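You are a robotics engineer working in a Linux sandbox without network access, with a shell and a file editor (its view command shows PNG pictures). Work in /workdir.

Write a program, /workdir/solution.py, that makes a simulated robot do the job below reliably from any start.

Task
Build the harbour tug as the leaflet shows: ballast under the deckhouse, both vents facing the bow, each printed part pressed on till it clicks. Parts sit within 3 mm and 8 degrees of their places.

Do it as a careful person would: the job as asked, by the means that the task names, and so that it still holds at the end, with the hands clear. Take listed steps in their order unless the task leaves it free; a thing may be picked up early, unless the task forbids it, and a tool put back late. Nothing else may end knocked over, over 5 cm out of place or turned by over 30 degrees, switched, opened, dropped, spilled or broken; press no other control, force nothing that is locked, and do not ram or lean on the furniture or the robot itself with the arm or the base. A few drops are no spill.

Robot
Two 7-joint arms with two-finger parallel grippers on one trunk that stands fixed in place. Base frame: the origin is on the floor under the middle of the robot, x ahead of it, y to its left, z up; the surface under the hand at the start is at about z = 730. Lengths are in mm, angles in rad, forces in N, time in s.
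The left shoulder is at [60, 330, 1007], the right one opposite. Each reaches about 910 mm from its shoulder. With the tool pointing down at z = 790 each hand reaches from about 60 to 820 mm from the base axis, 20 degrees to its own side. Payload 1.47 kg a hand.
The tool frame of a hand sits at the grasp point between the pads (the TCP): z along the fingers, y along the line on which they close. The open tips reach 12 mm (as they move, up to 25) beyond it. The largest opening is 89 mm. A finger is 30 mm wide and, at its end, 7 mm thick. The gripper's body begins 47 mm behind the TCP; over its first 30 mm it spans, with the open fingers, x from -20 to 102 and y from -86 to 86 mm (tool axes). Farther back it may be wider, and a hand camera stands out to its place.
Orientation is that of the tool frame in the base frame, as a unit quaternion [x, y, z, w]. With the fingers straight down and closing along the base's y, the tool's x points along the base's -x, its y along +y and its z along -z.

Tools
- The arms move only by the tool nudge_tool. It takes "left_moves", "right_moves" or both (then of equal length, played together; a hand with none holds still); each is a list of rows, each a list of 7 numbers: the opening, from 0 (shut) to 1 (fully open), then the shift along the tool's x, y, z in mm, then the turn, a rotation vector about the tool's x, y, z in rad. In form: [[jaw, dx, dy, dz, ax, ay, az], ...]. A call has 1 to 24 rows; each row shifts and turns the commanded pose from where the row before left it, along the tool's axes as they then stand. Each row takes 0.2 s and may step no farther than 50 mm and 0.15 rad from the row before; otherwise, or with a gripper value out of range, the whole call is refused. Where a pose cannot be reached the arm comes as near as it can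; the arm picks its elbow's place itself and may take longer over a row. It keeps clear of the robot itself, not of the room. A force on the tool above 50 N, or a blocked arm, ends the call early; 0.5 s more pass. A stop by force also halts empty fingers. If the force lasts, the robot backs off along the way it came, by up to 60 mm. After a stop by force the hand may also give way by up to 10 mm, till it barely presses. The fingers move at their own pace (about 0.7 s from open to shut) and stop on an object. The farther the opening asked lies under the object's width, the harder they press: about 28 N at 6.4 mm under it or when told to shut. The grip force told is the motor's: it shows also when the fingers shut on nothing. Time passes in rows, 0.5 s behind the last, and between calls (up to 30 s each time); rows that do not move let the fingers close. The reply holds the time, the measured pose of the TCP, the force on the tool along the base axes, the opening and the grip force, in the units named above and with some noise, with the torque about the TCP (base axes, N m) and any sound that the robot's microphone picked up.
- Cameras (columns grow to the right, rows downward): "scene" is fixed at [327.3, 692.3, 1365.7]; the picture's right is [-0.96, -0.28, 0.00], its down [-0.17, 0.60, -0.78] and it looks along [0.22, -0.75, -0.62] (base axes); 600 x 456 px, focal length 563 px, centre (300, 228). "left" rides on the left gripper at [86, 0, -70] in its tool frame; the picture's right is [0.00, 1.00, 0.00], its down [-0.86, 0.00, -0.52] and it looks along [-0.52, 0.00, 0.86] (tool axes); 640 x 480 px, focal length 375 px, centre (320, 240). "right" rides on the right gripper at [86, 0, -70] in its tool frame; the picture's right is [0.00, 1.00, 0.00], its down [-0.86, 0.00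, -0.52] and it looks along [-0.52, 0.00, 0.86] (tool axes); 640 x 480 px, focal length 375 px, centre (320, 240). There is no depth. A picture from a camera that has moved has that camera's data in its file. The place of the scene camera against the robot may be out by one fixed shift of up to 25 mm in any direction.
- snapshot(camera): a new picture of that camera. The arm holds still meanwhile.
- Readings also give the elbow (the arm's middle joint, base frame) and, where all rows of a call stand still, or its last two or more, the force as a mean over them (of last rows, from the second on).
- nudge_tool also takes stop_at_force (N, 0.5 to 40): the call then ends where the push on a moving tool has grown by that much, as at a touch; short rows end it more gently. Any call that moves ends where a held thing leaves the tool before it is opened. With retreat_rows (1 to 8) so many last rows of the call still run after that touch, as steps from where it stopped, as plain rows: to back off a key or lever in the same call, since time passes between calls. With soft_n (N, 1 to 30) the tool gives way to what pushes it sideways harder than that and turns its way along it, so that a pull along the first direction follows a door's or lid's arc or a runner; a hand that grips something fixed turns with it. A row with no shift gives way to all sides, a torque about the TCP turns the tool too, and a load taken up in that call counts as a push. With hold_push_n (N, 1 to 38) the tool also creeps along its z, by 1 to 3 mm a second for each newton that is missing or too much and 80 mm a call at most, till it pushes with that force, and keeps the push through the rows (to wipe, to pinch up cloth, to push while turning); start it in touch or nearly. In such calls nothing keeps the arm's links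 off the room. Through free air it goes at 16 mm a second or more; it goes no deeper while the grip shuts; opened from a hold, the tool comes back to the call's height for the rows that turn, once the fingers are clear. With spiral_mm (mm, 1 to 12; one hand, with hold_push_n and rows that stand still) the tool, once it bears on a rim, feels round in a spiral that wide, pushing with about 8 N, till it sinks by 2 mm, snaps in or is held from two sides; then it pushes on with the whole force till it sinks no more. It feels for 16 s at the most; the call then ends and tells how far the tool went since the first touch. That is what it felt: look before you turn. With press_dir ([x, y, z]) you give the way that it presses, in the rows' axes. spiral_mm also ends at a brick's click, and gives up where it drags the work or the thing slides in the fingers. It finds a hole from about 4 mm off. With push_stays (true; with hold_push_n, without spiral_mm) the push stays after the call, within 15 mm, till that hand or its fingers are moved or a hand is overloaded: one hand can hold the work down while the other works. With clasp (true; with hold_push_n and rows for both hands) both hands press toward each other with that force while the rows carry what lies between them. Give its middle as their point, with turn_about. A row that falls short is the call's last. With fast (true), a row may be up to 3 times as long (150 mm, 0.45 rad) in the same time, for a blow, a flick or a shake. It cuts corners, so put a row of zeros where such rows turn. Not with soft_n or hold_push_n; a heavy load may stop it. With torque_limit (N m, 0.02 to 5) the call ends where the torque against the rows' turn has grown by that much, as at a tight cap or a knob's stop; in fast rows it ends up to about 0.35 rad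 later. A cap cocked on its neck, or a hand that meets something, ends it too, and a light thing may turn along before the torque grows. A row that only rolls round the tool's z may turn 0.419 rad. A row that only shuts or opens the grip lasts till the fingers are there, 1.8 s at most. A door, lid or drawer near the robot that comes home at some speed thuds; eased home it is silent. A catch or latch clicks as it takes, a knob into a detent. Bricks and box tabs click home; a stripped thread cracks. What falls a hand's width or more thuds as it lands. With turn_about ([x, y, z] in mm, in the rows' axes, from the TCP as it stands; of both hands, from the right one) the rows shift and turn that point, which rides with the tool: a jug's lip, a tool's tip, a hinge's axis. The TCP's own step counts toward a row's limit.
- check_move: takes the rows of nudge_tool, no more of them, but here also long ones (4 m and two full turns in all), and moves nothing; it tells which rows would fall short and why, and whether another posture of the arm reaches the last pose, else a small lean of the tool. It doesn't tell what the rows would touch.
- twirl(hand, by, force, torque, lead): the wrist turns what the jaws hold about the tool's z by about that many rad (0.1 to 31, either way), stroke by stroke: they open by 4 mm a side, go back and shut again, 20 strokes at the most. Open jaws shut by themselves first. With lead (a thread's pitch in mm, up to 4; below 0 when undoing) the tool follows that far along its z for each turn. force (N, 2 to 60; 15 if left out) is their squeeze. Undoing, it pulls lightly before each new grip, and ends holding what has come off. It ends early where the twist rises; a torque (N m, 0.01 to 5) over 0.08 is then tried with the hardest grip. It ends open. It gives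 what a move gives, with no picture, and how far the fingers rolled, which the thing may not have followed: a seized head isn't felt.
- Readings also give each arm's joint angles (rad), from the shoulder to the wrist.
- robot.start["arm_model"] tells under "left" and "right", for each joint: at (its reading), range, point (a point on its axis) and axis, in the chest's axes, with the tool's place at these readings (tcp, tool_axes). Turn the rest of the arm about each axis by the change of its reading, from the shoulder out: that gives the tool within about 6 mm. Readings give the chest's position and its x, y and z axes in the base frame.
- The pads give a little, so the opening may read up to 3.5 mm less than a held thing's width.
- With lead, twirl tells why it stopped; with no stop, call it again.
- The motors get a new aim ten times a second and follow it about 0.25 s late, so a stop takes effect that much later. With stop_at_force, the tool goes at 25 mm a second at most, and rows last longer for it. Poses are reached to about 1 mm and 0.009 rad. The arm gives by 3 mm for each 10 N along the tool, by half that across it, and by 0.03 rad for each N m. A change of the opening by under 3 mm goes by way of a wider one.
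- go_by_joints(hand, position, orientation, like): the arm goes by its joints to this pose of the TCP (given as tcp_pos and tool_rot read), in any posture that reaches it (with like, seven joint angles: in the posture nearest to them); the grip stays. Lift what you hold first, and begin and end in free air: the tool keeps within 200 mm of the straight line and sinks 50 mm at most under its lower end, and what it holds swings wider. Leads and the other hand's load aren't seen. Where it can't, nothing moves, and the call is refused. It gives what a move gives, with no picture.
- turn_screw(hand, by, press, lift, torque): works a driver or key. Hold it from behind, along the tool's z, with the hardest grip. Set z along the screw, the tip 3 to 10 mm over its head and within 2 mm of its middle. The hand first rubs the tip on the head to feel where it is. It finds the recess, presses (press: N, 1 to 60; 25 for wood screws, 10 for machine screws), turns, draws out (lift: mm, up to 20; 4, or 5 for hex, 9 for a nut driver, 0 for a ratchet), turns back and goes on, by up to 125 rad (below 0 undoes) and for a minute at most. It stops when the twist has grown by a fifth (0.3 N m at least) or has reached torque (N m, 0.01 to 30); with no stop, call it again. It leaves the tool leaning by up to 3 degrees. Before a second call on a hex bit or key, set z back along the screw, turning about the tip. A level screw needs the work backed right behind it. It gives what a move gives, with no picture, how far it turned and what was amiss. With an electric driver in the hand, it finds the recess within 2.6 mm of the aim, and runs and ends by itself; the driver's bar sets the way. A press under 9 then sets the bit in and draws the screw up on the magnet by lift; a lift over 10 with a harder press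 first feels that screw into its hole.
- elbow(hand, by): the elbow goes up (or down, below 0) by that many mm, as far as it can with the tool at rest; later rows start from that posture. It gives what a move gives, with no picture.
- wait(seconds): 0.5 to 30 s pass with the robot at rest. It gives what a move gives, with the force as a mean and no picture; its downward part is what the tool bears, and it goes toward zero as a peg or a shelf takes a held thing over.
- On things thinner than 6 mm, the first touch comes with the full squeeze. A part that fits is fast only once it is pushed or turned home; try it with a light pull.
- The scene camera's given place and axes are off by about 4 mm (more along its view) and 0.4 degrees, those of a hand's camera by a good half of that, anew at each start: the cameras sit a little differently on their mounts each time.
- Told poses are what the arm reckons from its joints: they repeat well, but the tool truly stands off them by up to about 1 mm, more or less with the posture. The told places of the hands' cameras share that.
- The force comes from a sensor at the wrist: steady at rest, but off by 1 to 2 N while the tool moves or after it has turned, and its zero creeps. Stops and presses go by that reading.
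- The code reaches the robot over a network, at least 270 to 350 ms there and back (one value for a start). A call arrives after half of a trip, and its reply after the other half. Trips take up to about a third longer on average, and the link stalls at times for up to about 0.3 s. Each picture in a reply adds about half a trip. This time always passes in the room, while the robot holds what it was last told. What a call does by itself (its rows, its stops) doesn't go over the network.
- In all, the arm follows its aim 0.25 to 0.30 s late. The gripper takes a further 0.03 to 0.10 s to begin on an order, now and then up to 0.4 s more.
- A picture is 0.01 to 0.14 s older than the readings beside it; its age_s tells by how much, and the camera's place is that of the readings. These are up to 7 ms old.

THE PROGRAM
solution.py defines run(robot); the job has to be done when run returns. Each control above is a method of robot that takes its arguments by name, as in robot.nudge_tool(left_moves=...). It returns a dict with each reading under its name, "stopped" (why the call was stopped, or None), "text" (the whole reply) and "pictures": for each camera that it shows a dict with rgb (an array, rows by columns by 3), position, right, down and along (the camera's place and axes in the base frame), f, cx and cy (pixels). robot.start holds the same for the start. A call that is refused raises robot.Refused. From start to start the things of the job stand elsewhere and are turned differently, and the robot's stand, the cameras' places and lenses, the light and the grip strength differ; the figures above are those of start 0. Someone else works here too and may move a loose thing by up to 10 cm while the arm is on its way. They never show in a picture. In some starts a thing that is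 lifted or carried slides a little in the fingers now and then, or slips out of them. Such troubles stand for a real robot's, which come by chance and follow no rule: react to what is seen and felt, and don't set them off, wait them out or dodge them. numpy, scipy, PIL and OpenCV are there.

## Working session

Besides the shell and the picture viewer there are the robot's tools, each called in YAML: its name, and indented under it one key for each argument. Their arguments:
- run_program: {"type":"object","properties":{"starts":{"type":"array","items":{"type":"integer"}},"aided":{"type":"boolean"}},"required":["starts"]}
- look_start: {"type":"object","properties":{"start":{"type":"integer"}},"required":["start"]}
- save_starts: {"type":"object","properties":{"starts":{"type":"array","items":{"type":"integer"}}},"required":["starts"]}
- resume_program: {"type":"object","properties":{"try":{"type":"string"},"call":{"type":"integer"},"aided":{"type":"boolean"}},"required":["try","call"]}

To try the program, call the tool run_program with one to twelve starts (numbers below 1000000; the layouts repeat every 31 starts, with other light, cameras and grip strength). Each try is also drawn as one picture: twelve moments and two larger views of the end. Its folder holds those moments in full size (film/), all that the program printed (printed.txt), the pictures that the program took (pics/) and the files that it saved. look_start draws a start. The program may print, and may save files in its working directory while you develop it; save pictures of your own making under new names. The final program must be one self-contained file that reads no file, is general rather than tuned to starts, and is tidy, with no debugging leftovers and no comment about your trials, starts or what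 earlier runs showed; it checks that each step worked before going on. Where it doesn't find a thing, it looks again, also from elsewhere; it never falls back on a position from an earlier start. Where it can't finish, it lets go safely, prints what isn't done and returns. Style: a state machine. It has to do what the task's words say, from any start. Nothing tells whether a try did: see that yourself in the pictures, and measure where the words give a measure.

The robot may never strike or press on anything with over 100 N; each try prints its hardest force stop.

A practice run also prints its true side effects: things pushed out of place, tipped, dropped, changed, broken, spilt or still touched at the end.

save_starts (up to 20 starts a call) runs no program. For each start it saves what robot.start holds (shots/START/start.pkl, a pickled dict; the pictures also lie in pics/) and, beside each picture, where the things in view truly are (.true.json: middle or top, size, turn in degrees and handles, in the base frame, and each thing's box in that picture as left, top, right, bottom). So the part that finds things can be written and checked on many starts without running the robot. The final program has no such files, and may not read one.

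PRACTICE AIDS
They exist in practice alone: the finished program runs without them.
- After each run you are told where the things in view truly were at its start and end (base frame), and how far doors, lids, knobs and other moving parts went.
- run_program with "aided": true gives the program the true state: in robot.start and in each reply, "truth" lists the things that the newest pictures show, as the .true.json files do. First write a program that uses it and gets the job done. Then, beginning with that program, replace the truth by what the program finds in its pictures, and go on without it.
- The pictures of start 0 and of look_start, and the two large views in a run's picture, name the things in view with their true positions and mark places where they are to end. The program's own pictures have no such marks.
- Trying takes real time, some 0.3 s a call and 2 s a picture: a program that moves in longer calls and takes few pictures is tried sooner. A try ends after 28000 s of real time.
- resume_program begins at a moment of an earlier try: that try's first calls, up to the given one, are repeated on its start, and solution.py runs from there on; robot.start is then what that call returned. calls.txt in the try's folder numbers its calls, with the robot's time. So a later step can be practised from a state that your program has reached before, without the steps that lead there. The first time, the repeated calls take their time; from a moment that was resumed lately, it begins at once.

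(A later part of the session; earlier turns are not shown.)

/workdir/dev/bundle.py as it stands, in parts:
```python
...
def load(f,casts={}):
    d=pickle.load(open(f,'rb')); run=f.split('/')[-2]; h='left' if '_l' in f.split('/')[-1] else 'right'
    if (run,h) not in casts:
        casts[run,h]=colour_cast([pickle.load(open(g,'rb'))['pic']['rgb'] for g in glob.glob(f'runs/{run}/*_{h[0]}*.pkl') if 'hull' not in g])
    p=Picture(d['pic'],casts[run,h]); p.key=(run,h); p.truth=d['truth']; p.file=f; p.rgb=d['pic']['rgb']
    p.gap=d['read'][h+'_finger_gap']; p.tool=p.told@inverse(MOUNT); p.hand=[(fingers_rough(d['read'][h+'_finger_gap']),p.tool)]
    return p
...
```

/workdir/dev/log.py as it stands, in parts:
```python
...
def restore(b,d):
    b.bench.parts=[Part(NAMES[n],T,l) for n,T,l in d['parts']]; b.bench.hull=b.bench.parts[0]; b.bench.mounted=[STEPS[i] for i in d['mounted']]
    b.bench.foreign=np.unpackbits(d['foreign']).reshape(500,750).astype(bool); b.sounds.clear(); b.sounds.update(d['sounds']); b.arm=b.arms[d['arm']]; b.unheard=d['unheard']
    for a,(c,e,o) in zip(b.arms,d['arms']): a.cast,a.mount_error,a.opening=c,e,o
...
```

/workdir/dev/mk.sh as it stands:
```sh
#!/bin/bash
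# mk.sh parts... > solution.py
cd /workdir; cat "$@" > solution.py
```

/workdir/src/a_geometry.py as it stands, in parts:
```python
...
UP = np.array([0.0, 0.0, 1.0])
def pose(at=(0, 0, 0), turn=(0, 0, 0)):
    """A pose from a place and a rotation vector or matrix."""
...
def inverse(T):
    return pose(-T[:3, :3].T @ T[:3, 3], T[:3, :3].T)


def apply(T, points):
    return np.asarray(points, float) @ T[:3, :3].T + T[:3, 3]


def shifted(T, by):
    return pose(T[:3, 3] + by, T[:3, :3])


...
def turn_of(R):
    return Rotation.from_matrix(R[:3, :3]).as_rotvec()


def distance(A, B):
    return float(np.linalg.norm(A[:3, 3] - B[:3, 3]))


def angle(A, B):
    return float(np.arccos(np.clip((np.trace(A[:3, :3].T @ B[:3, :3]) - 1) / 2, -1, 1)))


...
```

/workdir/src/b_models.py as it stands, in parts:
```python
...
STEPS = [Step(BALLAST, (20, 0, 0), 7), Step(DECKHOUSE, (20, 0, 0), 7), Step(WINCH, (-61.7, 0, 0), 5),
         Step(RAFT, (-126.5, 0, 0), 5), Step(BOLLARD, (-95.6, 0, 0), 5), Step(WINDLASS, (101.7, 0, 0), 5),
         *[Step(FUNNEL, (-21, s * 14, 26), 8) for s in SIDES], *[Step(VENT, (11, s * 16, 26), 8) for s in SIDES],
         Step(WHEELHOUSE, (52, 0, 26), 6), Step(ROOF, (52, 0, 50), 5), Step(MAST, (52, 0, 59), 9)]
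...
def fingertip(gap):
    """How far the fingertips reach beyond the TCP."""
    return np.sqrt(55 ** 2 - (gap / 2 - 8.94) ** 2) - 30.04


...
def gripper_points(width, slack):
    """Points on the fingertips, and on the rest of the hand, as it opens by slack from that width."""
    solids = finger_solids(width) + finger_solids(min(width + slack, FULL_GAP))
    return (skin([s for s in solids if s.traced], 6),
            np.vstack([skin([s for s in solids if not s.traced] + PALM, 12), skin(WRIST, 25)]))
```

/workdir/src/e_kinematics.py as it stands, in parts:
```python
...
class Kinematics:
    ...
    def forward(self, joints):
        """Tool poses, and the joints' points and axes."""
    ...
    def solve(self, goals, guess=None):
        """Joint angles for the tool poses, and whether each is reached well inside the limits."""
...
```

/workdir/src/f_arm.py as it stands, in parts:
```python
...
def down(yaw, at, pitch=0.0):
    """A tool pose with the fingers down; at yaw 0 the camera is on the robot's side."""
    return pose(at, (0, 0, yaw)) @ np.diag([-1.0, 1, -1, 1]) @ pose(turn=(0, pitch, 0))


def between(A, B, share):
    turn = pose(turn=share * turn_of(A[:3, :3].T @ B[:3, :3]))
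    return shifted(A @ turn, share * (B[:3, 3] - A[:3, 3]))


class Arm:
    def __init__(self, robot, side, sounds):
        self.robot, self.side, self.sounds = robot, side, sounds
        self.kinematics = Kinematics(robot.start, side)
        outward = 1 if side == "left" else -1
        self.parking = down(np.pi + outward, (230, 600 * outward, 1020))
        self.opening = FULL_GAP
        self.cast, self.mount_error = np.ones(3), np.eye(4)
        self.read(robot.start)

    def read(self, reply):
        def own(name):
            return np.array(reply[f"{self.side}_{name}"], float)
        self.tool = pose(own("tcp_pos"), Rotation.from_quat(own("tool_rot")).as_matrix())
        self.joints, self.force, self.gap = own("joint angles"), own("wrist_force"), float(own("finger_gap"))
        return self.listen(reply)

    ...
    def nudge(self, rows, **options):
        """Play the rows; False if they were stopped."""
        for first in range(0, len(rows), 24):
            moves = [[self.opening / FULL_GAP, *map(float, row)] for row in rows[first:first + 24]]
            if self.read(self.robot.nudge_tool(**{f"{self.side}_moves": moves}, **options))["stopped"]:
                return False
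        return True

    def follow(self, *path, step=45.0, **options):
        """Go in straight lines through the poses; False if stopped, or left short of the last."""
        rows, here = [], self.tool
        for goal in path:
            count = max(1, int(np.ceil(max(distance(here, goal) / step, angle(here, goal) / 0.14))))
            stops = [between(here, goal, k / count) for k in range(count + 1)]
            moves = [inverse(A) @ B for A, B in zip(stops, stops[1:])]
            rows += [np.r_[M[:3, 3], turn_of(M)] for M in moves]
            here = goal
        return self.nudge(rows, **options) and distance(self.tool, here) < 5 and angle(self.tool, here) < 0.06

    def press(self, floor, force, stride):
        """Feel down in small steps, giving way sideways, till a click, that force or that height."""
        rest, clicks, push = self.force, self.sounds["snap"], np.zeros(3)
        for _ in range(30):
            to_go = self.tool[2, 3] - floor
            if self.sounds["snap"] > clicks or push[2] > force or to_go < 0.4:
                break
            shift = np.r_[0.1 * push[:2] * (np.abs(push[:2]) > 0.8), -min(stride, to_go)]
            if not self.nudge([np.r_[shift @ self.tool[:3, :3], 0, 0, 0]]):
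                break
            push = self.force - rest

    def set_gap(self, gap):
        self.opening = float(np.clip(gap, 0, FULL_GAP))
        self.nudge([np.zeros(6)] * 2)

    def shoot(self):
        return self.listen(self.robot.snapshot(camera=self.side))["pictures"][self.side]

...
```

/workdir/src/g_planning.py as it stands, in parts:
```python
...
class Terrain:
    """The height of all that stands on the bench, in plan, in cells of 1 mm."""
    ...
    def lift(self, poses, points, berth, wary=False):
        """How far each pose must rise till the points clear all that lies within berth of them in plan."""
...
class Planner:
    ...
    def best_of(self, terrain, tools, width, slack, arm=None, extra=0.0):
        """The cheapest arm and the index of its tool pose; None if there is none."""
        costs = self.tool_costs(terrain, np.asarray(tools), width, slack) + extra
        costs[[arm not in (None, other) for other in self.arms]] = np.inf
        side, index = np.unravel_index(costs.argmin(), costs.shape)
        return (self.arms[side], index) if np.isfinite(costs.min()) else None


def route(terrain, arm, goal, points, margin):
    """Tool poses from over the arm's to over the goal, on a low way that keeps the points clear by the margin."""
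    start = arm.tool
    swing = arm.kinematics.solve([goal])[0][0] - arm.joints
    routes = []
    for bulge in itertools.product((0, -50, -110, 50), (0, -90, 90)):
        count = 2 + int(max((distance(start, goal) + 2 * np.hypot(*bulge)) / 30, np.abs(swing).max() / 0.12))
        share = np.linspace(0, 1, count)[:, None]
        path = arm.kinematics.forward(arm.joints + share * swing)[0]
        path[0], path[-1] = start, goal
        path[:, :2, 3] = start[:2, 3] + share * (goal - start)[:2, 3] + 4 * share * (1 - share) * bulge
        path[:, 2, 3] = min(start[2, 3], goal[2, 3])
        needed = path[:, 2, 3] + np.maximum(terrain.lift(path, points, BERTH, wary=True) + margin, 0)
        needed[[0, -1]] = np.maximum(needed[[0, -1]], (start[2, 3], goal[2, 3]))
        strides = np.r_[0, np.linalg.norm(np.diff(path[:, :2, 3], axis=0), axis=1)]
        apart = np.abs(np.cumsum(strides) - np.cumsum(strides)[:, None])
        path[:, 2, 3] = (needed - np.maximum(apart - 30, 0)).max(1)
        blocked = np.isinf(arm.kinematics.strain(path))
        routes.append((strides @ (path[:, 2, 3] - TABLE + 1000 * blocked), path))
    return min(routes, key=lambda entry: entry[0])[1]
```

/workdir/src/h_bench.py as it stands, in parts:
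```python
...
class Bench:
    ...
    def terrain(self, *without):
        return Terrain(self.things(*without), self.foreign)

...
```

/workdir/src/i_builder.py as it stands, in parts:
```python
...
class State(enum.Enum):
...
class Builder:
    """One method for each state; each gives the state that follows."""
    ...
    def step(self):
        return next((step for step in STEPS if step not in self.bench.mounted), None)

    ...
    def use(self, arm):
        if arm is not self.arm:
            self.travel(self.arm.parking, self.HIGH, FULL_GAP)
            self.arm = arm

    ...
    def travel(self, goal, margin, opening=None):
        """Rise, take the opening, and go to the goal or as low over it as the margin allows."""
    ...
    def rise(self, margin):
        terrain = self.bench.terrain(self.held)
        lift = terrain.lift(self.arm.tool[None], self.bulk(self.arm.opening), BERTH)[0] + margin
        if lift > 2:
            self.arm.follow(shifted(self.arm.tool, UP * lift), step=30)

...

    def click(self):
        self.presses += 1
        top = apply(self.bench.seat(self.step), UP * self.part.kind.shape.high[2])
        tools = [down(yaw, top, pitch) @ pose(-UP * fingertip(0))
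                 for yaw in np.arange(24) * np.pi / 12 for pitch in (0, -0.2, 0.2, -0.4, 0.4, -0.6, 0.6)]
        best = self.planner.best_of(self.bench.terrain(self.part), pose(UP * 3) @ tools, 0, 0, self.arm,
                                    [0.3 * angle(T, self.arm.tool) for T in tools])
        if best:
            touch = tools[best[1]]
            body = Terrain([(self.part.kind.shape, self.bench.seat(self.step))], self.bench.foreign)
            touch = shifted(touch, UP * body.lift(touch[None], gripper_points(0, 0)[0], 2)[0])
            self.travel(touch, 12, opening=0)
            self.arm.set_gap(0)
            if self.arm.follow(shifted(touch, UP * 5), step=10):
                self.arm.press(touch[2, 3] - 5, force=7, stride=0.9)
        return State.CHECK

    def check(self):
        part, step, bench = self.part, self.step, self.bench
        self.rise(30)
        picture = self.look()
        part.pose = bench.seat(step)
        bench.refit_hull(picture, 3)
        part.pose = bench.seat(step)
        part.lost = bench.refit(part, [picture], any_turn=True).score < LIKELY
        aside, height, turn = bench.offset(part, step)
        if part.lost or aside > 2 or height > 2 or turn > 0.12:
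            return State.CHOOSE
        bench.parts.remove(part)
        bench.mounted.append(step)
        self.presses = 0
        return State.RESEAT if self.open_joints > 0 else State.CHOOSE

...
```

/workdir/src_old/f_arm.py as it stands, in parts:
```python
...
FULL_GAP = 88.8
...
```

View /workdir/start0/pics/000_scene.png

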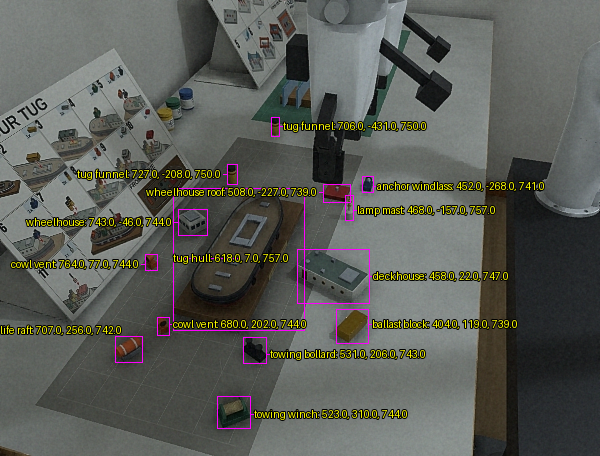

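```bash
cd /workdir; ls runs/021_start8 | head -50; grep -n "" runs/021_start8/printed.txt | sed -n 150,420p | cut -c1-200
```

```text
calls.txt
film
film.png
pics
printed.txt
solution.py
state_0021.pkl
state_0048.pkl
state_0080.pkl
state_0129.pkl
state_0141.pkl
state_0150.pkl
state_0161.pkl
state_0202.pkl
state_0213.pkl
state_0224.pkl
state_0235.pkl
state_0264.pkl
state_0293.pkl
state_0318.pkl
state_0344.pkl
state_0382.pkl
state_0415.pkl
state_0449.pkl
state_0565.pkl
state_0598.pkl
state_0611.pkl
state_0621.pkl
state_0628.pkl
state_0641.pkl
state_0690.pkl
state_0706.pkl
state_0713.pkl
state_0725.pkl
state_0733.pkl
state_0741.pkl
150:      refit winch [ 1.3  0.2  0.4  0.6 -6.   0.4] 0.33/225
151:CARRY winch t=478 call=246 pic=54 cpu=181 {'snap': 1}
152:      move right 30.0 mounts cost 2.9 at [373.8 150.9 812.2] tilt 33 grasp [-3.7  0.  39.1] [ 0.4 -0.  -0.9]
153:ALIGN winch t=482 call=248 pic=54 cpu=181 {'snap': 1}
154:      hold [-1.4 -0.3 -1.3  0.1  7.9  0.1] ['0.55', '0.58'] True 30.0
155:      hull [-0.   0.1 -0.2  0.2  0.1  0.3] 0.83/268 True
156:      hold [-0.   0.2  0.3  0.3  1.3  0.1] ['0.50', '0.43'] True 30.0
157:      hull [ 0.1 -0.1 -0.3  0.2 -0.1 -0.1] 0.82/250 True
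158:INSERT winch t=488 call=253 pic=56 cpu=182 {'snap': 1}
159:      press [ 0.2 -0.1 -4.9] over floor -0.0 [-0.1  0.4  0. ]
160:       ['heard: snap'] [-0.3  1.1  2.9]
161:      press [-0.3  0.3 -2.1] over floor 4.1 [-0.3  0.9  3.1]
162:CHECK winch t=498 call=262 pic=56 cpu=182 {'snap': 2}
163:      hull [ 0.  -0.2  0.3 -0.  -0.   0.2] 0.82/267 True
164:      refit winch [-1.  -0.2 -0.  -2.5  4.5  0. ] 0.34/217
165:CHOOSE raft t=499 call=264 pic=57 cpu=183 {'snap': 2}
166:APPROACH raft t=499 call=264 pic=57 cpu=184 {'snap': 2}
167:      move left 16 mounts cost 1.4 at [706.5  49.  763.6] tilt 0 grasp [ 0.   0.  33.6] [ 0.  0. -1.]
168:      refit vent [0.7 1.1 0.  0.  0.  1.4] 0.70/63
169:      refit raft [-0.6  0.7  0.   0.   0.  -0.1] 0.60/165
170:      refit raft [-0.2 -0.   0.   0.   0.  -0.2] 0.61/232
171:GRASP raft t=522 call=272 pic=59 cpu=186 {'snap': 2}
172:      refit raft [ 0.1 -0.1  0.   0.   0.   0.2] 0.46/246
173:CARRY raft t=530 call=277 pic=60 cpu=186 {'snap': 2}
174:      move left 16 mounts cost 1.4 at [705.6  49.1 764.1] tilt 0 grasp [ 0.   0.2 34.1] [-0. -0. -1.]
175:ALIGN raft t=537 call=279 pic=60 cpu=186 {'snap': 2}
176:      hold [-0.1 -0.  -1.7 -0.   1.   0.1] ['0.17', '0.69'] True 16.1
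177:      hull [-0.3 -0.2  1.6 -0.2 -0.8  0.1] 0.71/255 True
178:      hold [-0.   0.1  0.6  0.   0.   0.2] ['0.69', '0.69'] True 16.1
179:      hull [ 0.1 -0.4 -0.3 -0.2 -0.1 -0.1] 0.75/214 True
180:INSERT raft t=541 call=283 pic=62 cpu=187 {'snap': 2}
181:      press [ 0.2 -0.3 -5.1] over floor -0.9 [-0.7  0.9  1.1]
182:       ['heard: snap'] [-1.5  0.   3.6]
183:      press [ 0.   0.3 -1.1] over floor 4.2 [-0.3 -0.3  2.7]
184:CHECK raft t=550 call=291 pic=62 cpu=187 {'snap': 3}
185:      hull [ 0.   0.3 -0.3  0.4  0.2  0.2] 0.71/263 True
186:      refit raft [-0.1  0.   0.2 -0.8 -0.5  0.1] 0.59/219
187:CHOOSE bollard t=552 call=293 pic=63 cpu=188 {'snap': 3}
188:APPROACH bollard t=552 call=293 pic=63 cpu=188 {'snap': 3}
189:      move left 34 mounts cost 3.4 at [727.9 331.7 758.5] tilt 0 grasp [-4.6  0.  28.5] [ 0.  0. -1.]
190:      refit bollard [-1.1  0.2  0.   0.   0.   2.5] 0.49/100
191:      refit bollard [-0.1 -0.2  0.   0.   0.  -2.5] 0.63/159
192:GRASP bollard t=565 call=298 pic=65 cpu=189 {'snap': 3}
193:      refit bollard [-0.2 -0.1  0.   0.   0.  -0.1] 0.55/190
194:CARRY bollard t=571 call=302 pic=66 cpu=190 {'snap': 3}
195:      move left 34 mounts cost 3.4 at [726.7 331.8 759. ] tilt 0 grasp [-4.4  0.  29. ] [-0.  0. -1.]
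196:ALIGN bollard t=579 call=304 pic=66 cpu=190 {'snap': 3}
197:      hold [ 0.1  0.1 -1.  -0.3 -1.2 -0.1] ['0.59', '0.61'] True 34.1
198:      hull [-0.6 -0.7 -0.6 -0.5  1.  -0.6] 0.64/222 True
199:      hold [ 0.2 -0.1 -0.  -0.3 -0.1 -0.1] ['0.69', '0.45'] True 34.1
200:      hull [ 0.1  0.1 -0.2 -0.  -0.2  0. ] 0.66/205 True
201:INSERT bollard t=583 call=308 pic=68 cpu=190 {'snap': 3}
202:      press [-1.3  0.3 -4.7] over floor -0.0 [ 0.3  0.1 -0.2]
203:       ['heard: snap'] [-1.1  1.1  4. ]
204:      press [ 0.3  0.  -1.9] over floor 4.3 [-1.5  0.8  4. ]
205:CHECK bollard t=594 call=316 pic=68 cpu=190 {'snap': 4}
206:      hull [-0.2 -0.1 -0.1  0.1  0.2 -0.1] 0.73/276 True
207:      refit bollard [ 1.6  0.   0.3  0.1 -2.9  1. ] 0.22/151
208:CHOOSE windlass t=595 call=318 pic=69 cpu=191 {'snap': 4}
209:APPROACH windlass t=595 call=318 pic=69 cpu=192 {'snap': 4}
210:      move left 20 mounts cost 1.1 at [677.1 166.8 764.9] tilt 0 grasp [ 4.2  0.  34.9] [ 0.  0. -1.]
211:      refit windlass [-0.1  0.9  0.   0.   0.   0.1] 0.59/148
212:      refit windlass [ 0.3 -0.1  0.   0.   0.   0.1] 0.68/185
213:GRASP windlass t=606 call=323 pic=71 cpu=193 {'snap': 4}
214:      refit windlass [0.1 0.1 0.  0.  0.  0.1] 0.52/215
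215:CARRY windlass t=612 call=327 pic=72 cpu=194 {'snap': 4}
216:      move left 20 mounts cost 1.1 at [676.9 168.3 766. ] tilt 0 grasp [ 5.1  0.  36. ] [-0.  0. -1.]
217:ALIGN windlass t=619 call=329 pic=72 cpu=194 {'snap': 4}
218:      hold [-0.7  0.4  0.2  1.   1.6 -0.3] ['0.63', '0.57'] True 19.9
219:      hull [-0.1 -0.1 -0.3 -0.1 -0.   0.2] 0.73/128 True
220:      hold [-0.4  0.1 -0.   0.2  0.4  0.2] ['0.55', '0.52'] True 19.9
221:      hull [ 0.   0.2  0.3  0.1 -0.  -0. ] 0.67/50 True
222:INSERT windlass t=624 call=333 pic=74 cpu=194 {'snap': 4}
223:      press [-0.1 -0.5 -4.2] over floor -0.4 [0.1 0.1 0.2]
224:       ['heard: snap'] [0.  1.6 3.8]
225:      press [ 0.   0.4 -2.3] over floor 3.5 [-1.7  0.3  3.2]
226:CHECK windlass t=634 call=342 pic=74 cpu=194 {'snap': 5}
227:      hull [ 0.3 -0.  -0.4 -0.  -0.1  0.1] 0.81/221 True
228:      refit windlass [ 0.6  0.3  0.1 -2.4 -1.6  1.2] 0.38/152
229:CHOOSE funnel t=636 call=344 pic=75 cpu=195 {'snap': 5}
230:APPROACH funnel t=636 call=344 pic=75 cpu=197 {'snap': 5}
231:      move right 17 mounts cost 0.5 at [637.3 -62.2 766. ] tilt 0 grasp [ 0.  0. 36.] [ 0.  0. -1.]
232:      refit wheelhouse [-0.5 -0.2  0.   0.   0.   0.7] 0.54/155
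233:      refit funnel [-0.3 -0.4  0.   0.   0.  -0. ] 0.40/119
234:      refit funnel [ 0.1  0.3  0.   0.   0.  -0. ] 0.60/182
235:GRASP funnel t=659 call=352 pic=77 cpu=198 {'snap': 5}
236:      refit funnel [0.1 0.1 0.  0.  0.  0. ] 0.58/193
237:CARRY funnel t=665 call=356 pic=78 cpu=198 {'snap': 5}
238:      move right 17 mounts cost 0.5 at [637.4 -61.9 766.7] tilt 0 grasp [ 0.1  0.2 36.7] [ 0.  0. -1.]
239:ALIGN funnel t=670 call=358 pic=78 cpu=198 {'snap': 5}
240:      hold [-0.2  0.2  1.4  1.3 -0.6 -0. ] ['0.71', '0.72'] True 16.8
241:      hull [1.9 0.8 0.  0.2 0.3 0. ] 0.61/347 True
242:      hold [ 0.1 -0.2 -0.1 -0.2  0.6 -0. ] ['0.70', '0.70'] True 16.8
243:      hull [-1.4  0.1 -0.1  0.1 -0.3  0. ] 0.78/313 True
244:INSERT funnel t=675 call=363 pic=80 cpu=199 {'snap': 5}
245:      press [-0.2  0.4 -8.1] over floor -0.7 [-1.3  0.   0.5]
246:CLICK funnel t=685 call=371 pic=80 cpu=199 {'snap': 5}
247:       ['heard: snap'] [ 0.3 -0.5  2.7]
248:      press [ 0.   0.1 -3.1] over floor 6.5 [-0.1 -0.2  2.8]
249:CHECK funnel t=696 call=380 pic=80 cpu=199 {'snap': 6}
250:      hull [ 0.2 -0.2 -0.   0.  -0.3 -0.1] 0.75/478 True
251:      refit funnel [ 0.4 -0.2  0.2  0.1  0.5  0. ] 0.56/142
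252:CHOOSE funnel t=698 call=382 pic=81 cpu=200 {'snap': 6}
253:APPROACH funnel t=698 call=382 pic=81 cpu=200 {'snap': 6}
254:      move right 17 mounts cost 0.6 at [499.4  13.4 766. ] tilt 0 grasp [ 0.  0. 36.] [ 0.  0. -1.]
255:      refit mast [-0.2  0.5  0.   0.   0.  -0. ] 0.54/73
256:      refit funnel [-0.3 -0.4  0.   0.   0.   0. ] 0.51/122
257:      refit funnel [-0.3  0.6  0.   0.   0.  -0. ] 0.62/185
258:GRASP funnel t=705 call=387 pic=83 cpu=201 {'snap': 6}
259:      refit funnel [-0.  -0.1  0.   0.   0.  -0. ] 0.38/194
260:CARRY funnel t=711 call=391 pic=84 cpu=201 {'snap': 6}
261:      move right 17 mounts cost 0.6 at [498.7  13.2 766. ] tilt 0 grasp [-0.  0. 36.] [-0.  0. -1.]
262:ALIGN funnel t=717 call=393 pic=84 cpu=201 {'snap': 6}
263:      hold [-0.2  0.3  0.9 -0.2  0.6 -0. ] ['0.84', '0.84'] True 16.8
264:      hull [-0.4 -0.2  0.4 -0.5  0.5 -0.2] 0.74/712 True
265:      hold [-0.  -0.4  0.2 -0.2  0.   0. ] ['0.70', '0.70'] True 16.8
266:      hull [ 0.1 -0.  -0.3 -0.  -0.   0.1] 0.74/664 True
267:INSERT funnel t=722 call=397 pic=86 cpu=202 {'snap': 6}
268:      press [ 0.4  0.  -7.7] over floor -0.4 [ 0.1 -0.3  0.2]
269:CLICK funnel t=731 call=405 pic=86 cpu=202 {'snap': 6}
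270:       ['heard: snap'] [-0.3 -0.1  2.6]
271:      press [ 0.2  0.  -3.1] over floor 5.9 [-0.1 -0.1  2.6]
272:CHECK funnel t=742 call=413 pic=86 cpu=203 {'snap': 7}
273:      hull [ 0.  -0.   0.   0.2 -0.   0. ] 0.74/686 True
274:      refit funnel [ 0.1  0.4 -0.6  1.3 -0.1  0. ] 0.54/123
275:CHOOSE vent t=744 call=415 pic=87 cpu=203 {'snap': 7}
276:APPROACH vent t=744 call=415 pic=87 cpu=205 {'snap': 7}
277:      move right 13 mounts cost 1.9 at [ 725.3 -183.6  757.2] tilt 0 grasp [ 0.   0.  27.2] [ 0.  0. -1.]
278:      refit vent [-0.8 -0.5  0.   0.   0.   1.3] 0.48/89
279:      refit vent [ 0.2 -0.1  0.   0.   0.   1.1] 0.55/137
280:GRASP vent t=754 call=420 pic=89 cpu=206 {'snap': 7}
281:      refit vent [ 0.3 -0.1  0.   0.   0.   0.3] 0.39/159
282:CARRY vent t=761 call=424 pic=90 cpu=206 {'snap': 7}
283:      move right 13 mounts cost 1.9 at [ 725.4 -184.3  757.7] tilt 0 grasp [ 0.6  0.  27.7] [-0.  0. -1.]
284:ALIGN vent t=767 call=426 pic=90 cpu=206 {'snap': 7}
285:      hold [ 0.  -0.3 -0.6 -0.2  0.1 -0.2] ['0.64', '0.65'] True 12.7
286:      hull [ 0.2  0.4 -0.2  0.  -0.4  0.1] 0.81/350 True
287:      hold [ 0.5  0.3  0.1  0.1 -0.4  0.2] ['0.71', '0.74'] True 12.7
288:      hull [ 0.  -0.  -0.   0.2  0.1 -0.1] 0.75/320 True
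289:INSERT vent t=771 call=430 pic=92 cpu=207 {'snap': 7}
290:      press [-0.3 -0.1 -8.4] over floor -0.5 [ 0.1  0.  -0.1]
291:CLICK vent t=780 call=438 pic=92 cpu=207 {'snap': 7}
292:       ['heard: snap'] [0.1 0.3 1.4]
293:      press [ 0.3  0.4 -3.4] over floor 6.3 [0.  0.  1.1]
294:CHECK vent t=793 call=447 pic=92 cpu=208 {'snap': 8}
295:      hull [ 0.1 -0.  -0.  -0.3 -0.1  0.2] 0.78/350 True
296:      refit vent [ 0.1  0.3  0.4  1.7 -0.1 -1. ] 0.55/135
297:CHOOSE vent t=794 call=449 pic=93 cpu=209 {'snap': 8}
298:APPROACH vent t=794 call=449 pic=93 cpu=209 {'snap': 8}
299:      move left 13 mounts cost 2.3 at [659.2  83.6 757.2] tilt 0 grasp [ 0.   0.  27.2] [ 0.  0. -1.]
300:      refit vent [-1.1 -0.4  0.   0.   0.  -0.4] 0.63/89
301:      refit vent [ 0.1  0.2  0.   0.   0.  -0. ] 0.71/136
302:GRASP vent t=817 call=457 pic=95 cpu=211 {'snap': 8}
303:      refit vent [ 0.3  0.   0.   0.   0.  -0.7] 0.68/160
304:CARRY vent t=826 call=462 pic=96 cpu=211 {'snap': 8}
305:      move left 13 mounts cost 2.3 at [659.5  83.4 757.7] tilt 0 grasp [ 0.4  0.  27.7] [-0.  0. -1.]
306:ALIGN vent t=831 call=464 pic=96 cpu=211 {'snap': 8}
307:      hold [ 1.2  0.2 -1.8  0.2 -0.8  0.3] ['0.56', '0.61'] True 13.2
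308:      hull [ 0.  -0.4  0.8  0.5 -0.2 -0.2] 0.81/397 True
309:      hold [-0.2 -0.1 -0.3 -0.1 -0.2 -0.2] ['0.72', '0.69'] True 13.2
310:      hull [-0.5 -0.3  0.1 -0.2  0.1 -0.1] 0.74/361 True
311:INSERT vent t=836 call=468 pic=98 cpu=212 {'snap': 8}
312:      press [ 0.4  0.1 -7.2] over floor 0.3 [-0.1  0.   0.1]
313:       ['heard: pop'] [1.2 1.  0.4]
314:CLICK vent t=844 call=475 pic=98 cpu=212 {'snap': 8, 'pop': 1}
315:       ['heard: snap'] [1.3 1.5 2.1]
316:      press [ 0.5 -0.3 -4.2] over floor 5.5 [0.1 0.5 1.9]
317:CHECK vent t=856 call=485 pic=98 cpu=212 {'snap': 9, 'pop': 1}
318:      hull [ 0.   0.3 -0.1  0.2  0.1  0.2] 0.81/411 True
319:      refit vent [ 0.1  0.   0.3 -0.4 -1.   0.9] 0.61/117
320:RESEAT wheelhouse t=857 call=487 pic=99 cpu=213 {'snap': 9, 'pop': 1}
321:      hull [ 0.1  0.2 -0.8 -0.5  0.3 -0.1] 0.71/648 True
322:      hull [ 0.1  0.1 -0.   0.3 -0.5 -0. ] 0.77/553 True
323:       ['heard: pop'] [ 0.1 -0.1  0.2]
324:      hull [ 0.6 -0.3  0.4 -0.5 -0.3  0.1] 0.70/531 True
325:      hull [-0.9  0.1 -0.2  0.1  0.8 -0.3] 0.70/752 True
326:      hull [ 0.2  0.3 -0.1  0.6 -0.2  0.3] 0.69/756 True
327:       ['heard: pop'] [-2.1 -0.7  0.5]
328:      hull [ 0.1  0.1  0.2 -0.4  0.1 -0.1] 0.70/257 True
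329:      hull [-0.5  0.4 -0.  -0.2  0.2  0.2] 0.61/433 True
330:       ['heard: pop'] [ 0.2 -1.8  0.2]
331:      hull [ 0.4 -0.3  0.6  0.  -0.8 -0. ] 0.73/389 True
332:       ['heard: pop'] [0. 0. 0.]
333:      hull [-0.2  0.1 -0.4  0.1  0.8 -0. ] 0.67/588 True
334:       ['heard: pop'] [-1.6 -0.5  0.3]
335:      hull [ 0.4 -0.5 -0.4 -0.2 -0.1 -0.4] 0.70/696 True
336:       ['heard: snap'] [-2.2 -1.6  1. ]
337:CHOOSE wheelhouse t=1029 call=565 pic=109 cpu=220 {'snap': 10, 'pop': 6}
338:APPROACH wheelhouse t=1029 call=565 pic=109 cpu=221 {'snap': 10, 'pop': 6}
339:      move right 40 mounts cost 0.5 at [574.7 -96.5 757. ] tilt 0 grasp [ 0.  0. 27.] [ 0.  0. -1.]
340:      refit wheelhouse [-0.   0.4  0.   0.   0.  -0.6] 0.60/168
341:      refit wheelhouse [-0.3 -0.2  0.   0.   0.  -0.1] 0.64/227
342:GRASP wheelhouse t=1037 call=570 pic=111 cpu=223 {'snap': 10, 'pop': 6}
343:      refit wheelhouse [-0.   0.1  0.   0.   0.   0.4] 0.67/281
344:CARRY wheelhouse t=1044 call=574 pic=112 cpu=223 {'snap': 10, 'pop': 6}
345:      move right 40 mounts cost 0.5 at [574.2 -96.4 756.8] tilt 0 grasp [ 0.1 -0.  26.8] [-0.  0. -1.]
346:ALIGN wheelhouse t=1050 call=576 pic=112 cpu=223 {'snap': 10, 'pop': 6}
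347:      hold [ 0.2 -0.   0.1 -0.8  1.3  0.6] ['0.79', '0.79'] True 40.1
348:      hull [-0.1  0.3  0.2  0.4 -0.2  0.2] 0.72/317 True
349:      hold [ 0.1 -0.3 -0.  -0.1  0.3 -0. ] ['0.77', '0.78'] True 40.1
350:      hull [ 0.  -0.2 -0.1 -0.1 -0.1  0. ] 0.69/292 True
351:INSERT wheelhouse t=1054 call=580 pic=114 cpu=224 {'snap': 10, 'pop': 6}
352:      press [ 0.4 -0.3 -5.7] over floor 0.2 [ 0.   0.1 -0.3]
353:CLICK wheelhouse t=1061 call=586 pic=114 cpu=224 {'snap': 10, 'pop': 6}
354:       ['heard: snap'] [-0.4  0.1  2.6]
355:      press [-0.2 -0.1 -3.8] over floor 6.1 [ 0.  -0.4  3.3]
356:CHECK wheelhouse t=1074 call=596 pic=114 cpu=225 {'snap': 11, 'pop': 6}
357:      hull [-0.2 -0.1  0.3 -0.1  0.4  0. ] 0.74/308 True
358:      refit wheelhouse [-0.1 -0.1  0.1 -0.2 -0.6  0.8] 0.73/247
359:CHOOSE roof t=1076 call=598 pic=115 cpu=226 {'snap': 11, 'pop': 6}
360:APPROACH roof t=1076 call=598 pic=115 cpu=227 {'snap': 11, 'pop': 6}
361:      move right 46 mounts cost 1.3 at [ 439.7 -316.   755.6] tilt 0 grasp [ 0.   0.  25.6] [ 0.  0. -1.]
362:      refit roof [-0.4  0.1  0.   0.   0.  -0.1] 0.74/162
363:      refit roof [-0.1 -0.3  0.   0.   0.  -0. ] 0.67/225
364:GRASP roof t=1090 call=604 pic=117 cpu=228 {'snap': 11, 'pop': 6}
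365:      refit roof [-0.4  0.2  0.   0.   0.  -0.1] 0.59/241
366:CARRY roof t=1097 call=608 pic=118 cpu=228 {'snap': 11, 'pop': 6}
367:      move right 46 mounts cost 1.3 at [ 439.  -316.2  755.3] tilt 0 grasp [ 0.2 -0.  25.3] [ 0. -0. -1.]
368:       STOP stopped in row 5 (right hand): the held thing left the tool; the commanded pose is now the [500.2 132.5 877.5] 0.0
369:       short [ 1.9 -8.  -1.2 -0.5  0.2  4.6] [0.15, 0.96, 1.07, 1.32, -0.83, 1.33, -1.8]
370:CHOOSE roof t=1106 call=611 pic=118 cpu=228 {'snap': 11, 'pop': 6}
371:SEARCH roof t=1106 call=611 pic=118 cpu=228 {'snap': 11, 'pop': 6}
372:      find roof ([399.0, -44.0, 750.0], [0.0, 10.0, -0.0]) 0.70/79 6s
373:      find roof ([399.0, -43.0, 753.0], [0.0, 10.0, 0.0]) 0.63/324 15s
374:CHOOSE roof t=1138 call=621 pic=122 cpu=251 {'snap': 11, 'pop': 6}
375:APPROACH roof t=1138 call=621 pic=122 cpu=251 {'snap': 11, 'pop': 6}
376:      move right 42 mounts cost 4.5 at [423.1 -50.  762.2] tilt 29 grasp [ 0.   9.3 25.7] [-0.  -0.9 -0.5]
377:      refit roof [ 0.4 -0.   0.2  0.6 -1.2 -0.2] 0.62/145
378:      refit roof [-0.2  0.  -0.6  0.7  0.5 -0.1] 0.57/204
379:GRASP roof t=1160 call=625 pic=124 cpu=252 {'snap': 11, 'pop': 6}
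380:      refit roof [0. 0. 0. 0. 0. 0.] 0.09/259
381:      find roof ([386.0, -42.0, 729.0], [0.0, 0.0, 10.0]) 0.05/227 1s
382:CHOOSE roof t=1164 call=628 pic=125 cpu=253 {'snap': 11, 'pop': 6}
383:SEARCH roof t=1164 call=628 pic=125 cpu=253 {'snap': 11, 'pop': 6}
384:      find roof ([399.0, -43.0, 752.0], [-0.0, 10.0, -0.0]) 0.77/81 5s
385:      find roof ([408.0, -45.0, 752.0], [0.0, 10.0, -0.0]) 0.64/299 15s
386:CHOOSE roof t=1203 call=641 pic=129 cpu=275 {'snap': 11, 'pop': 6}
387:APPROACH roof t=1203 call=641 pic=129 cpu=275 {'snap': 11, 'pop': 6}
388:      move right 42 mounts cost 4.6 at [383.3 -38.4 761.7] tilt 31 grasp [ 0.   9.3 25.7] [ 0.  -0.9 -0.5]
389:      refit roof [ 0.6  0.7  0.7 -3.1 -0.2  4.1] 0.66/104
390:      refit roof [-0.7 -0.7 -0.5  2.9  0.3 -4. ] 0.57/164
391:GRASP roof t=1226 call=645 pic=131 cpu=276 {'snap': 11, 'pop': 6}
392:      refit roof [ 0.   0.   0.   0.5 -0.5 -0. ] 0.62/220
393:CARRY roof t=1234 call=650 pic=132 cpu=276 {'snap': 11, 'pop': 6}
394:      move right 42 mounts cost 4.6 at [382.5 -38.  762. ] tilt 31 grasp [ 0.   9.6 26.2] [ 0.  -0.9 -0.5]
395:ALIGN roof t=1244 call=653 pic=132 cpu=276 {'snap': 11, 'pop': 6}
396:      hold [ 0.4  0.3 -0.4  0.8  0.1  0.6] ['0.67', '0.67'] True 42.0
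397:      hull [ 0.  -0.1 -0.8 -0.1 -0.3 -0.1] 0.62/460 True
398:      hold [  0.7   0.6  -3.    1.  -12.5   0.4] ['0.60', '0.66'] True 42.0
399:      hull [-0.   0.   0.1 -0.1 -0.1 -0.1] 0.56/440 True
400:       ['heard: pop'] [-1.8 -0.8  4.6]
401:INSERT roof t=1249 call=658 pic=134 cpu=278 {'snap': 11, 'pop': 7}
402:       short [-6.3 -1.1 -3.7 -0.3 -1.2 -0.4] [-1.71, -0.72, 2.2, 1.92, 1.87, 1.09, 1.06]
403:      press [  4.5   8.5 -11.8] over floor 0.2 [4.  6.5 4.8]
404:CLICK roof t=1267 call=673 pic=134 cpu=278 {'snap': 11, 'pop': 7}
405:       short [17.3  1.5  4.8 -0.6  2.9  0.6] [-1.69, -0.73, 2.18, 1.91, 1.86, 1.08, 1.09]
406:      press [ -0.3  -0.6 -10.1] over floor 0.3 [-0.1  0.  -0.1]
407:CHECK roof t=1288 call=688 pic=134 cpu=278 {'snap': 11, 'pop': 7}
408:      hull [ 0.5  0.2 -0.3  0.7  0.3  0.2] 0.68/715 True
409:      refit roof [0. 0. 0. 0. 0. 0.] 0.02/193
410:CHOOSE roof t=1290 call=690 pic=135 cpu=279 {'snap': 11, 'pop': 7}
411:SEARCH roof t=1290 call=690 pic=135 cpu=279 {'snap': 11, 'pop': 7}
412:      find roof ([490.0, 291.0, 751.0], [10.0, -0.0, 0.0]) 0.59/66 5s
413:      find roof ([500.0, 300.0, 750.0], [0.0, 1.0, -10.0]) 0.52/310 120s
414:CHOOSE roof t=1346 call=706 pic=139 cpu=406 {'snap': 11, 'pop': 7}
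415:APPROACH roof t=1346 call=706 pic=139 cpu=414 {'snap': 11, 'pop': 7}
416:      move left 42 [ 452.  -114.6  752.6] cost 12.4 at [492.3 309.5 761.3] tilt 33 grasp [  0.   12.8 -12.7] [-0.  -0.6  0.8]
417:      refit roof [ 0.8 -3.1 -0.2  2.8  8.1 -2.3] 0.46/54
418:      refit roof [ 0.8  9.4  0.4  0.7  1.7 -0.5] 0.35/190
419:GRASP roof t=1383 call=710 pic=141 cpu=415 {'snap': 11, 'pop': 7}
420:      refit roof [0. 0. 0. 0. 0. 0.] 0.16/202
```

```bash
cd /workdir; cp -r src src_v1; python - <<'EOF'
import re
def sub(f,a,b,n=1):
    s=open(f).read(); assert s.count(a)>=1,(f,a); open(f,'w').write(s.replace(a,b,n))
sub('src/f_arm.py','''    def follow(self, *path, step=45.0, **options):
        """Go in straight lines through the poses; False if stopped, or left short of the last."""
        rows, here = [], self.tool
        for goal in path:
            count = max(1, int(np.ceil(max(distance(here, goal) / step, angle(here, goal) / 0.14))))
            stops = [between(here, goal, k / count) for k in range(count + 1)]
            moves = [inverse(A) @ B for A, B in zip(stops, stops[1:])]
            rows += [np.r_[M[:3, 3], turn_of(M)] for M in moves]
            here = goal
        return self.nudge(rows, **options) and distance(self.tool, here) < 5 and angle(self.tool, here) < 0.06
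''','''    def follow(self, *path, step=45.0, **options):
        """Go in straight lines through the poses; False if stopped, or left short of the last."""
        rows, here = [], shifted(self.tool, self.strain)
        self.strain = np.zeros(3)
        for goal in path:
            count = max(1, int(np.ceil(max(distance(here, goal) / step, angle(here, goal) / 0.14))))
            stops = [between(here, goal, k / count) for k in range(count + 1)]
            moves = [inverse(A) @ B for A, B in zip(stops, stops[1:])]
            rows += [np.r_[M[:3, 3], turn_of(M)] for M in moves]
            here = goal
        return self.nudge(rows, **options) and distance(self.tool, here) < 5 and angle(self.tool, here) < 0.06
''')
sub('src/f_arm.py','''            if not self.nudge([np.r_[shift @ self.tool[:3, :3], 0, 0, 0]]):
                break
            push = self.force - rest
''','''            aim = self.tool[:3, 3] + self.strain + shift
            if not self.nudge([np.r_[shift @ self.tool[:3, :3], 0, 0, 0]]):
                self.strain = np.zeros(3)
                break
            push, self.strain = self.force - rest, aim - self.tool[:3, 3]
''')
sub('src/f_arm.py','''        self.opening = FULL_GAP
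''','''        self.opening = FULL_GAP
        self.strain = np.zeros(3)       # how far a press has left the arm's aim beyond the tool
''')
sub('src/g_planning.py','''    swing = arm.kinematics.solve([goal])[0][0] - arm.joints
''','''    first, last = arm.kinematics.solve([start, goal])[0]
    first[6] += 2 * np.pi * np.round((arm.joints[6] - first[6]) / (2 * np.pi))
    swing = last - first
''')
sub('src/g_planning.py','arm.kinematics.forward(arm.joints + share * swing)','arm.kinematics.forward(first + share * swing)')
s=open('src/i_builder.py').read()
a=s.index('    def click(self):'); b=s.index('    def check(self):')
s=s[:a]+'''    def click(self):
        self.presses += 1
        self.tap(self.step, force=7)
        return State.CHECK

    def tap(self, step, force):
        """Press on the top of a step's part with the shut fingertips."""
        bench, seat = self.bench, self.bench.seat(step)
        top = apply(seat, UP * step.kind.shape.high[2])
        tools = [down(yaw, top, pitch) @ pose(-UP * fingertip(0))
                 for yaw in np.arange(24) * np.pi / 12 for pitch in (0, -0.2, 0.2, -0.4, 0.4, -0.6, 0.6)]
        handy = [[0.3 * angle(T, arm.tool) + 3 * (arm is not self.arm) for T in tools] for arm in self.arms]
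        best = self.planner.best_of(bench.terrain(self.part, step), pose(UP * 3) @ tools, 0, 0, extra=handy)
        if best:
            self.use(best[0])
            body = Terrain([(step.kind.shape, seat)], bench.foreign)
            touch = shifted(tools[best[1]], UP * body.lift(tools[best[1]][None], gripper_points(0, 0)[0], 2)[0])
            self.travel(touch, 12, opening=0)
            self.arm.set_gap(0)
            if self.arm.follow(shifted(touch, UP * 5), step=10):
                self.arm.press(touch[2, 3] - 5, force, stride=0.9)

'''+s[b:]
open('src/i_builder.py','w').write(s)
EOF
cat > dev/x6.py <<'EOF'

def run(robot):
    b=Builder(robot); restore(b,pickle.load(open('/workdir/runs/021_start8/state_0565.pkl','rb')))
    for force in (3.5,7):
        for st in STEPS[2:10]:
            print('TAP',st.kind.name,force,dict(b.sounds))
            b.tap(st,force)
    b.rise(60); print(dict(b.sounds))
EOF
dev/mk.sh src/[a-i]_*.py dev/log.py dev/x6.py; sed -n 560,570p runs/021_start8/calls.txt | cut -c1-150
```

```text
560 1020.7 s nudge_tool
561 1021.0 s snapshot
562 1022.7 s nudge_tool
563 1026.1 s nudge_tool
564 1027.6 s nudge_tool
565 1029.1 s nudge_tool
566 1031.7 s nudge_tool
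567 1034.4 s nudge_tool
568 1034.7 s snapshot
569 1036.9 s nudge_tool
570 1037.3 s snapshot
```

resume_program:
  try: "021_start8"
  call: 565

```text
start 8: the program ran to its end; ended at 1253 s after 188 calls; force stops 0; side effects: none; picture: runs/022_start8/film.png
truly, at the start (base frame, mm): tug hull middle [451.0, 145.0, 757.0], turned -4.0 degrees; ballast block middle [648.0, 414.0, 739.0], turned 4.0 degrees; deckhouse middle [357.0, 292.0, 747.0], turned -34.0 degrees; towing winch middle [631.0, 267.0, 744.0], turned -114.0 degrees; towing bollard middle [732.0, 333.0, 743.0], turned 178.0 degrees; life raft middle [706.0, 50.0, 742.0], turned 41.0 degrees; anchor windlass middle [674.0, 164.0, 741.0], turned 55.0 degrees; tug funnel middle [499.0, 13.0, 750.0], turned 171.0 degrees; tug funnel middle [637.0, -62.0, 750.0], turned 102.0 degrees; cowl vent middle [660.0, 84.0, 744.0], turned 105.0 degrees; cowl vent middle [725.0, -184.0, 744.0], turned -7.0 degrees; wheelhouse middle [574.0, -96.0, 744.0], turned 43.0 degrees; wheelhouse roof middle [439.0, -316.0, 739.0], turned -161.0 degrees; lamp mast middle [544.0, 39.0, 757.0], turned -25.0 degrees
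truly, at the end (base frame, mm): tug hull middle [450.0, 144.0, 757.0], turned -4.0 degrees; ballast block middle [471.0, 143.0, 781.0], turned -4.0 degrees; deckhouse middle [470.0, 143.0, 789.0], turned -4.0 degrees; towing winch middle [389.0, 149.0, 787.0], turned -4.0 degrees; towing bollard middle [355.0, 152.0, 785.0], turned 175.0 degrees; life raft middle [324.0, 154.0, 784.0], turned 176.0 degrees; anchor windlass middle [552.0, 137.0, 784.0], turned 176.0 degrees; tug funnel middle [428.0, 132.0, 818.0], turned -84.0 degrees; tug funnel middle [431.0, 160.0, 818.0], turned -169.0 degrees; cowl vent middle [460.0, 128.0, 812.0], turned -4.0 degrees; cowl vent middle [463.0, 160.0, 812.0], turned -5.0 degrees; wheelhouse middle [574.0, -96.0, 744.0], turned 43.0 degrees; wheelhouse roof middle [439.0, -316.0, 739.0], turned -161.0 degrees; lamp mast middle [544.0, 39.0, 757.0], turned -25.0 degrees; clouded film middle [575.0, 630.0, 740.0], turned 0.0 degrees
TAP winch 3.5 {'snap': 10, 'pop': 6}
       ['heard: snap'] [-0.3 -0.5  1.3]
      press [ 0.3  0.  -4.7] over floor 6.0 [-0.4 -0.5  1.1]
TAP raft 3.5 {'snap': 11, 'pop': 6}
       ['heard: snap'] [ 0.5 -0.2  1.2]
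      press [ 0.  -0.1 -4.4] over floor 5.8 [ 0.5 -0.1  1.1]
TAP bollard 3.5 {'snap': 12, 'pop': 6}
       ['heard: snap'] [ 0.4 -0.9  2.1]
      press [ 0.3 -0.4 -4.3] over floor 5.7 [ 0.4 -0.8  2.2]
TAP windlass 3.5 {'snap': 13, 'pop': 6}
      press [ 0.   0.1 -4.3] over floor 6.1 [-1.4 -1.3  4.9]
TAP funnel 3.5 {'snap': 13, 'pop': 6}
      press [-0.2  0.  -3.4] over floor 6.5 [-0.6 -1.1  3.9]
TAP funnel 3.5 {'snap': 13, 'pop': 6}
      press [-0.5  0.3 -4. ] over floor 6.2 [-0.5 -1.2  4. ]
TAP vent 3.5 {'snap': 13, 'pop': 6}
       ['heard: snap'] [0.5 0.3 1.1]
      press [ 1.3  0.2 -3.1] over floor 6.2 [0.5 0.4 1.3]
TAP vent 3.5 {'snap': 14, 'pop': 6}
       ['heard: snap'] [0.4 0.  0.9]
      press [ 0.2 -0.1 -4.5] over floor 5.9 [0.4 0.  0.9]
TAP winch 7 {'snap': 15, 'pop': 6}
      press [ 0.  -0.2 -4.5] over floor 6.0 [-1.4 -3.1  8.2]
TAP raft 7 {'snap': 15, 'pop': 6}
      press [ 0.2 -0.2 -4.6] over floor 5.5 [-1.1 -1.7  7.7]
TAP bollard 7 {'snap': 15, 'pop': 6}
      press [ 0.7  0.3 -4.5] over floor 5.7 [-0.8 -2.8  8.6]
TAP windlass 7 {'snap': 15, 'pop': 6}
      press [ 0.6  0.5 -4.1] over floor 6.1 [-0.9 -1.4  7.6]
TAP funnel 7 {'snap': 15, 'pop': 6}
       ['heard: pop'] [-1.2 -2.7  8.2]
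      press [ 0.2  0.6 -3.3] over floor 6.4 [-1.4 -2.1  8.6]
TAP funnel 7 {'snap': 15, 'pop': 7}
      press [ 0.4  0.1 -4.1] over floor 6.2 [-1.2 -2.3  7.7]
TAP vent 7 {'snap': 15, 'pop': 7}
      press [ 0.5  0.6 -3.9] over floor 5.8 [-1.  -1.6  7.4]
TAP vent 7 {'snap': 15, 'pop': 7}
      press [ 0.2 -0.3 -4.7] over floor 5.5 [-1.7 -1.6  8.2]
{'snap': 15, 'pop': 7}
```

```bash
cd /workdir; ls runs | tail -3; grep -n "def tap" -A22 src/i_builder.py; grep -n "strain" src/f_arm.py; tail -5 runs/022_start8/printed.txt
```

```text
021_start0
021_start8
022_start8
338:    def tap(self, step, force):
339-        """Press on the top of a step's part with the shut fingertips."""
340-        bench, seat = self.bench, self.bench.seat(step)
341-        top = apply(seat, UP * step.kind.shape.high[2])
342-        tools = [down(yaw, top, pitch) @ pose(-UP * fingertip(0))
343-                 for yaw in np.arange(24) * np.pi / 12 for pitch in (0, -0.2, 0.2, -0.4, 0.4, -0.6, 0.6)]
344-        handy = [[0.3 * angle(T, arm.tool) + 3 * (arm is not self.arm) for T in tools] for arm in self.arms]
345-        best = self.planner.best_of(bench.terrain(self.part, step), pose(UP * 3) @ tools, 0, 0, extra=handy)
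346-        if best:
347-            self.use(best[0])
348-            body = Terrain([(step.kind.shape, seat)], bench.foreign)
349-            touch = shifted(tools[best[1]], UP * body.lift(tools[best[1]][None], gripper_points(0, 0)[0], 2)[0])
350-            self.travel(touch, 12, opening=0)
351-            self.arm.set_gap(0)
352-            if self.arm.follow(shifted(touch, UP * 5), step=10):
353-                self.arm.press(touch[2, 3] - 5, force, stride=0.9)
354-
355-    def check(self):
356-        part, step, bench = self.part, self.step, self.bench
357-        self.rise(30)
358-        picture = self.look()
359-        part.pose = bench.seat(step)
360-        bench.refit_hull(picture, 3)
22:        self.strain = np.zeros(3)       # how far a press has left the arm's aim beyond the tool
49:        rows, here = [], shifted(self.tool, self.strain)
50:        self.strain = np.zeros(3)
67:            aim = self.tool[:3, 3] + self.strain + shift
69:                self.strain = np.zeros(3)
71:            push, self.strain = self.force - rest, aim - self.tool[:3, 3]
TAP vent 7 {'snap': 15, 'pop': 7}
      press [ 0.5  0.6 -3.9] over floor 5.8 [-1.  -1.6  7.4]
TAP vent 7 {'snap': 15, 'pop': 7}
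      press [ 0.2 -0.3 -4.7] over floor 5.5 [-1.7 -1.6  8.2]
{'snap': 15, 'pop': 7}
```

```bash
cd /workdir; cat > dev/x7.py <<'EOF'

def run(robot):
    b=Builder(robot); restore(b,pickle.load(open('/workdir/runs/021_start8/state_0449.pkl','rb')))
    a=b.arm=b.arms[1]; print(a.gap,a.tool[:3,:3].round(2).tolist()); a.shoot()
    for g in (16.6,20,23):
        a.set_gap(g); print(g,a.gap,a.force,a.tool[:3,3]); a.shoot()
EOF
dev/mk.sh src/[a-i]_*.py dev/log.py dev/x7.py
```

```text
(no output)
```

resume_program:
  try: "021_start8"
  call: 474

```text
start 8: the program ran to its end; ended at 848 s after 7 calls; force stops 0; side effects: none; picture: runs/023_start8/film.png
truly, at the start (base frame, mm): tug hull middle [451.0, 145.0, 757.0], turned -4.0 degrees; ballast block middle [648.0, 414.0, 739.0], turned 4.0 degrees; deckhouse middle [357.0, 292.0, 747.0], turned -34.0 degrees; towing winch middle [631.0, 267.0, 744.0], turned -114.0 degrees; towing bollard middle [732.0, 333.0, 743.0], turned 178.0 degrees; life raft middle [706.0, 50.0, 742.0], turned 41.0 degrees; anchor windlass middle [674.0, 164.0, 741.0], turned 55.0 degrees; tug funnel middle [499.0, 13.0, 750.0], turned 171.0 degrees; tug funnel middle [637.0, -62.0, 750.0], turned 102.0 degrees; cowl vent middle [660.0, 84.0, 744.0], turned 105.0 degrees; cowl vent middle [725.0, -184.0, 744.0], turned -7.0 degrees; wheelhouse middle [574.0, -96.0, 744.0], turned 43.0 degrees; wheelhouse roof middle [439.0, -316.0, 739.0], turned -161.0 degrees; lamp mast middle [544.0, 39.0, 757.0], turned -25.0 degrees
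truly, at the end (base frame, mm): tug hull middle [451.0, 144.0, 757.0], turned -4.0 degrees; deckhouse middle [471.0, 143.0, 789.0], turned -4.0 degrees; towing winch middle [389.0, 149.0, 787.0], turned -4.0 degrees; towing bollard middle [355.0, 152.0, 785.0], turned 175.0 degrees; life raft middle [324.0, 154.0, 784.0], turned 176.0 degrees; anchor windlass middle [552.0, 137.0, 784.0], turned 176.0 degrees; tug funnel middle [429.0, 132.0, 818.0], turned -84.0 degrees; tug funnel middle [431.0, 160.0, 818.0], turned -169.0 degrees; cowl vent middle [460.0, 127.0, 814.0], turned -4.0 degrees; cowl vent middle [463.0, 159.0, 812.0], turned -4.0 degrees; wheelhouse middle [574.0, -96.0, 744.0], turned 43.0 degrees; wheelhouse roof middle [439.0, -316.0, 739.0], turned -161.0 degrees; lamp mast middle [544.0, 39.0, 757.0], turned -25.0 degrees; corner post middle [530.0, -655.0, 766.0], turned -82.0 degrees; corner post middle [536.0, -593.0, 766.0], turned 10.0 degrees; corner post middle [530.0, -531.0, 766.0], turned -96.0 degrees
13.2 [[1.0, -0.07, 0.0], [-0.07, -1.0, -0.0], [0.0, -0.0, -1.0]]
16.6 16.8 [1.  0.9 0.3] [459.9 127.1 826.9]
20 19.7 [1.  0.9 0.3] [459.9 127.1 826.9]
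23 22.8 [1.  1.  0.4] [459.9 127.1 826.9]
```

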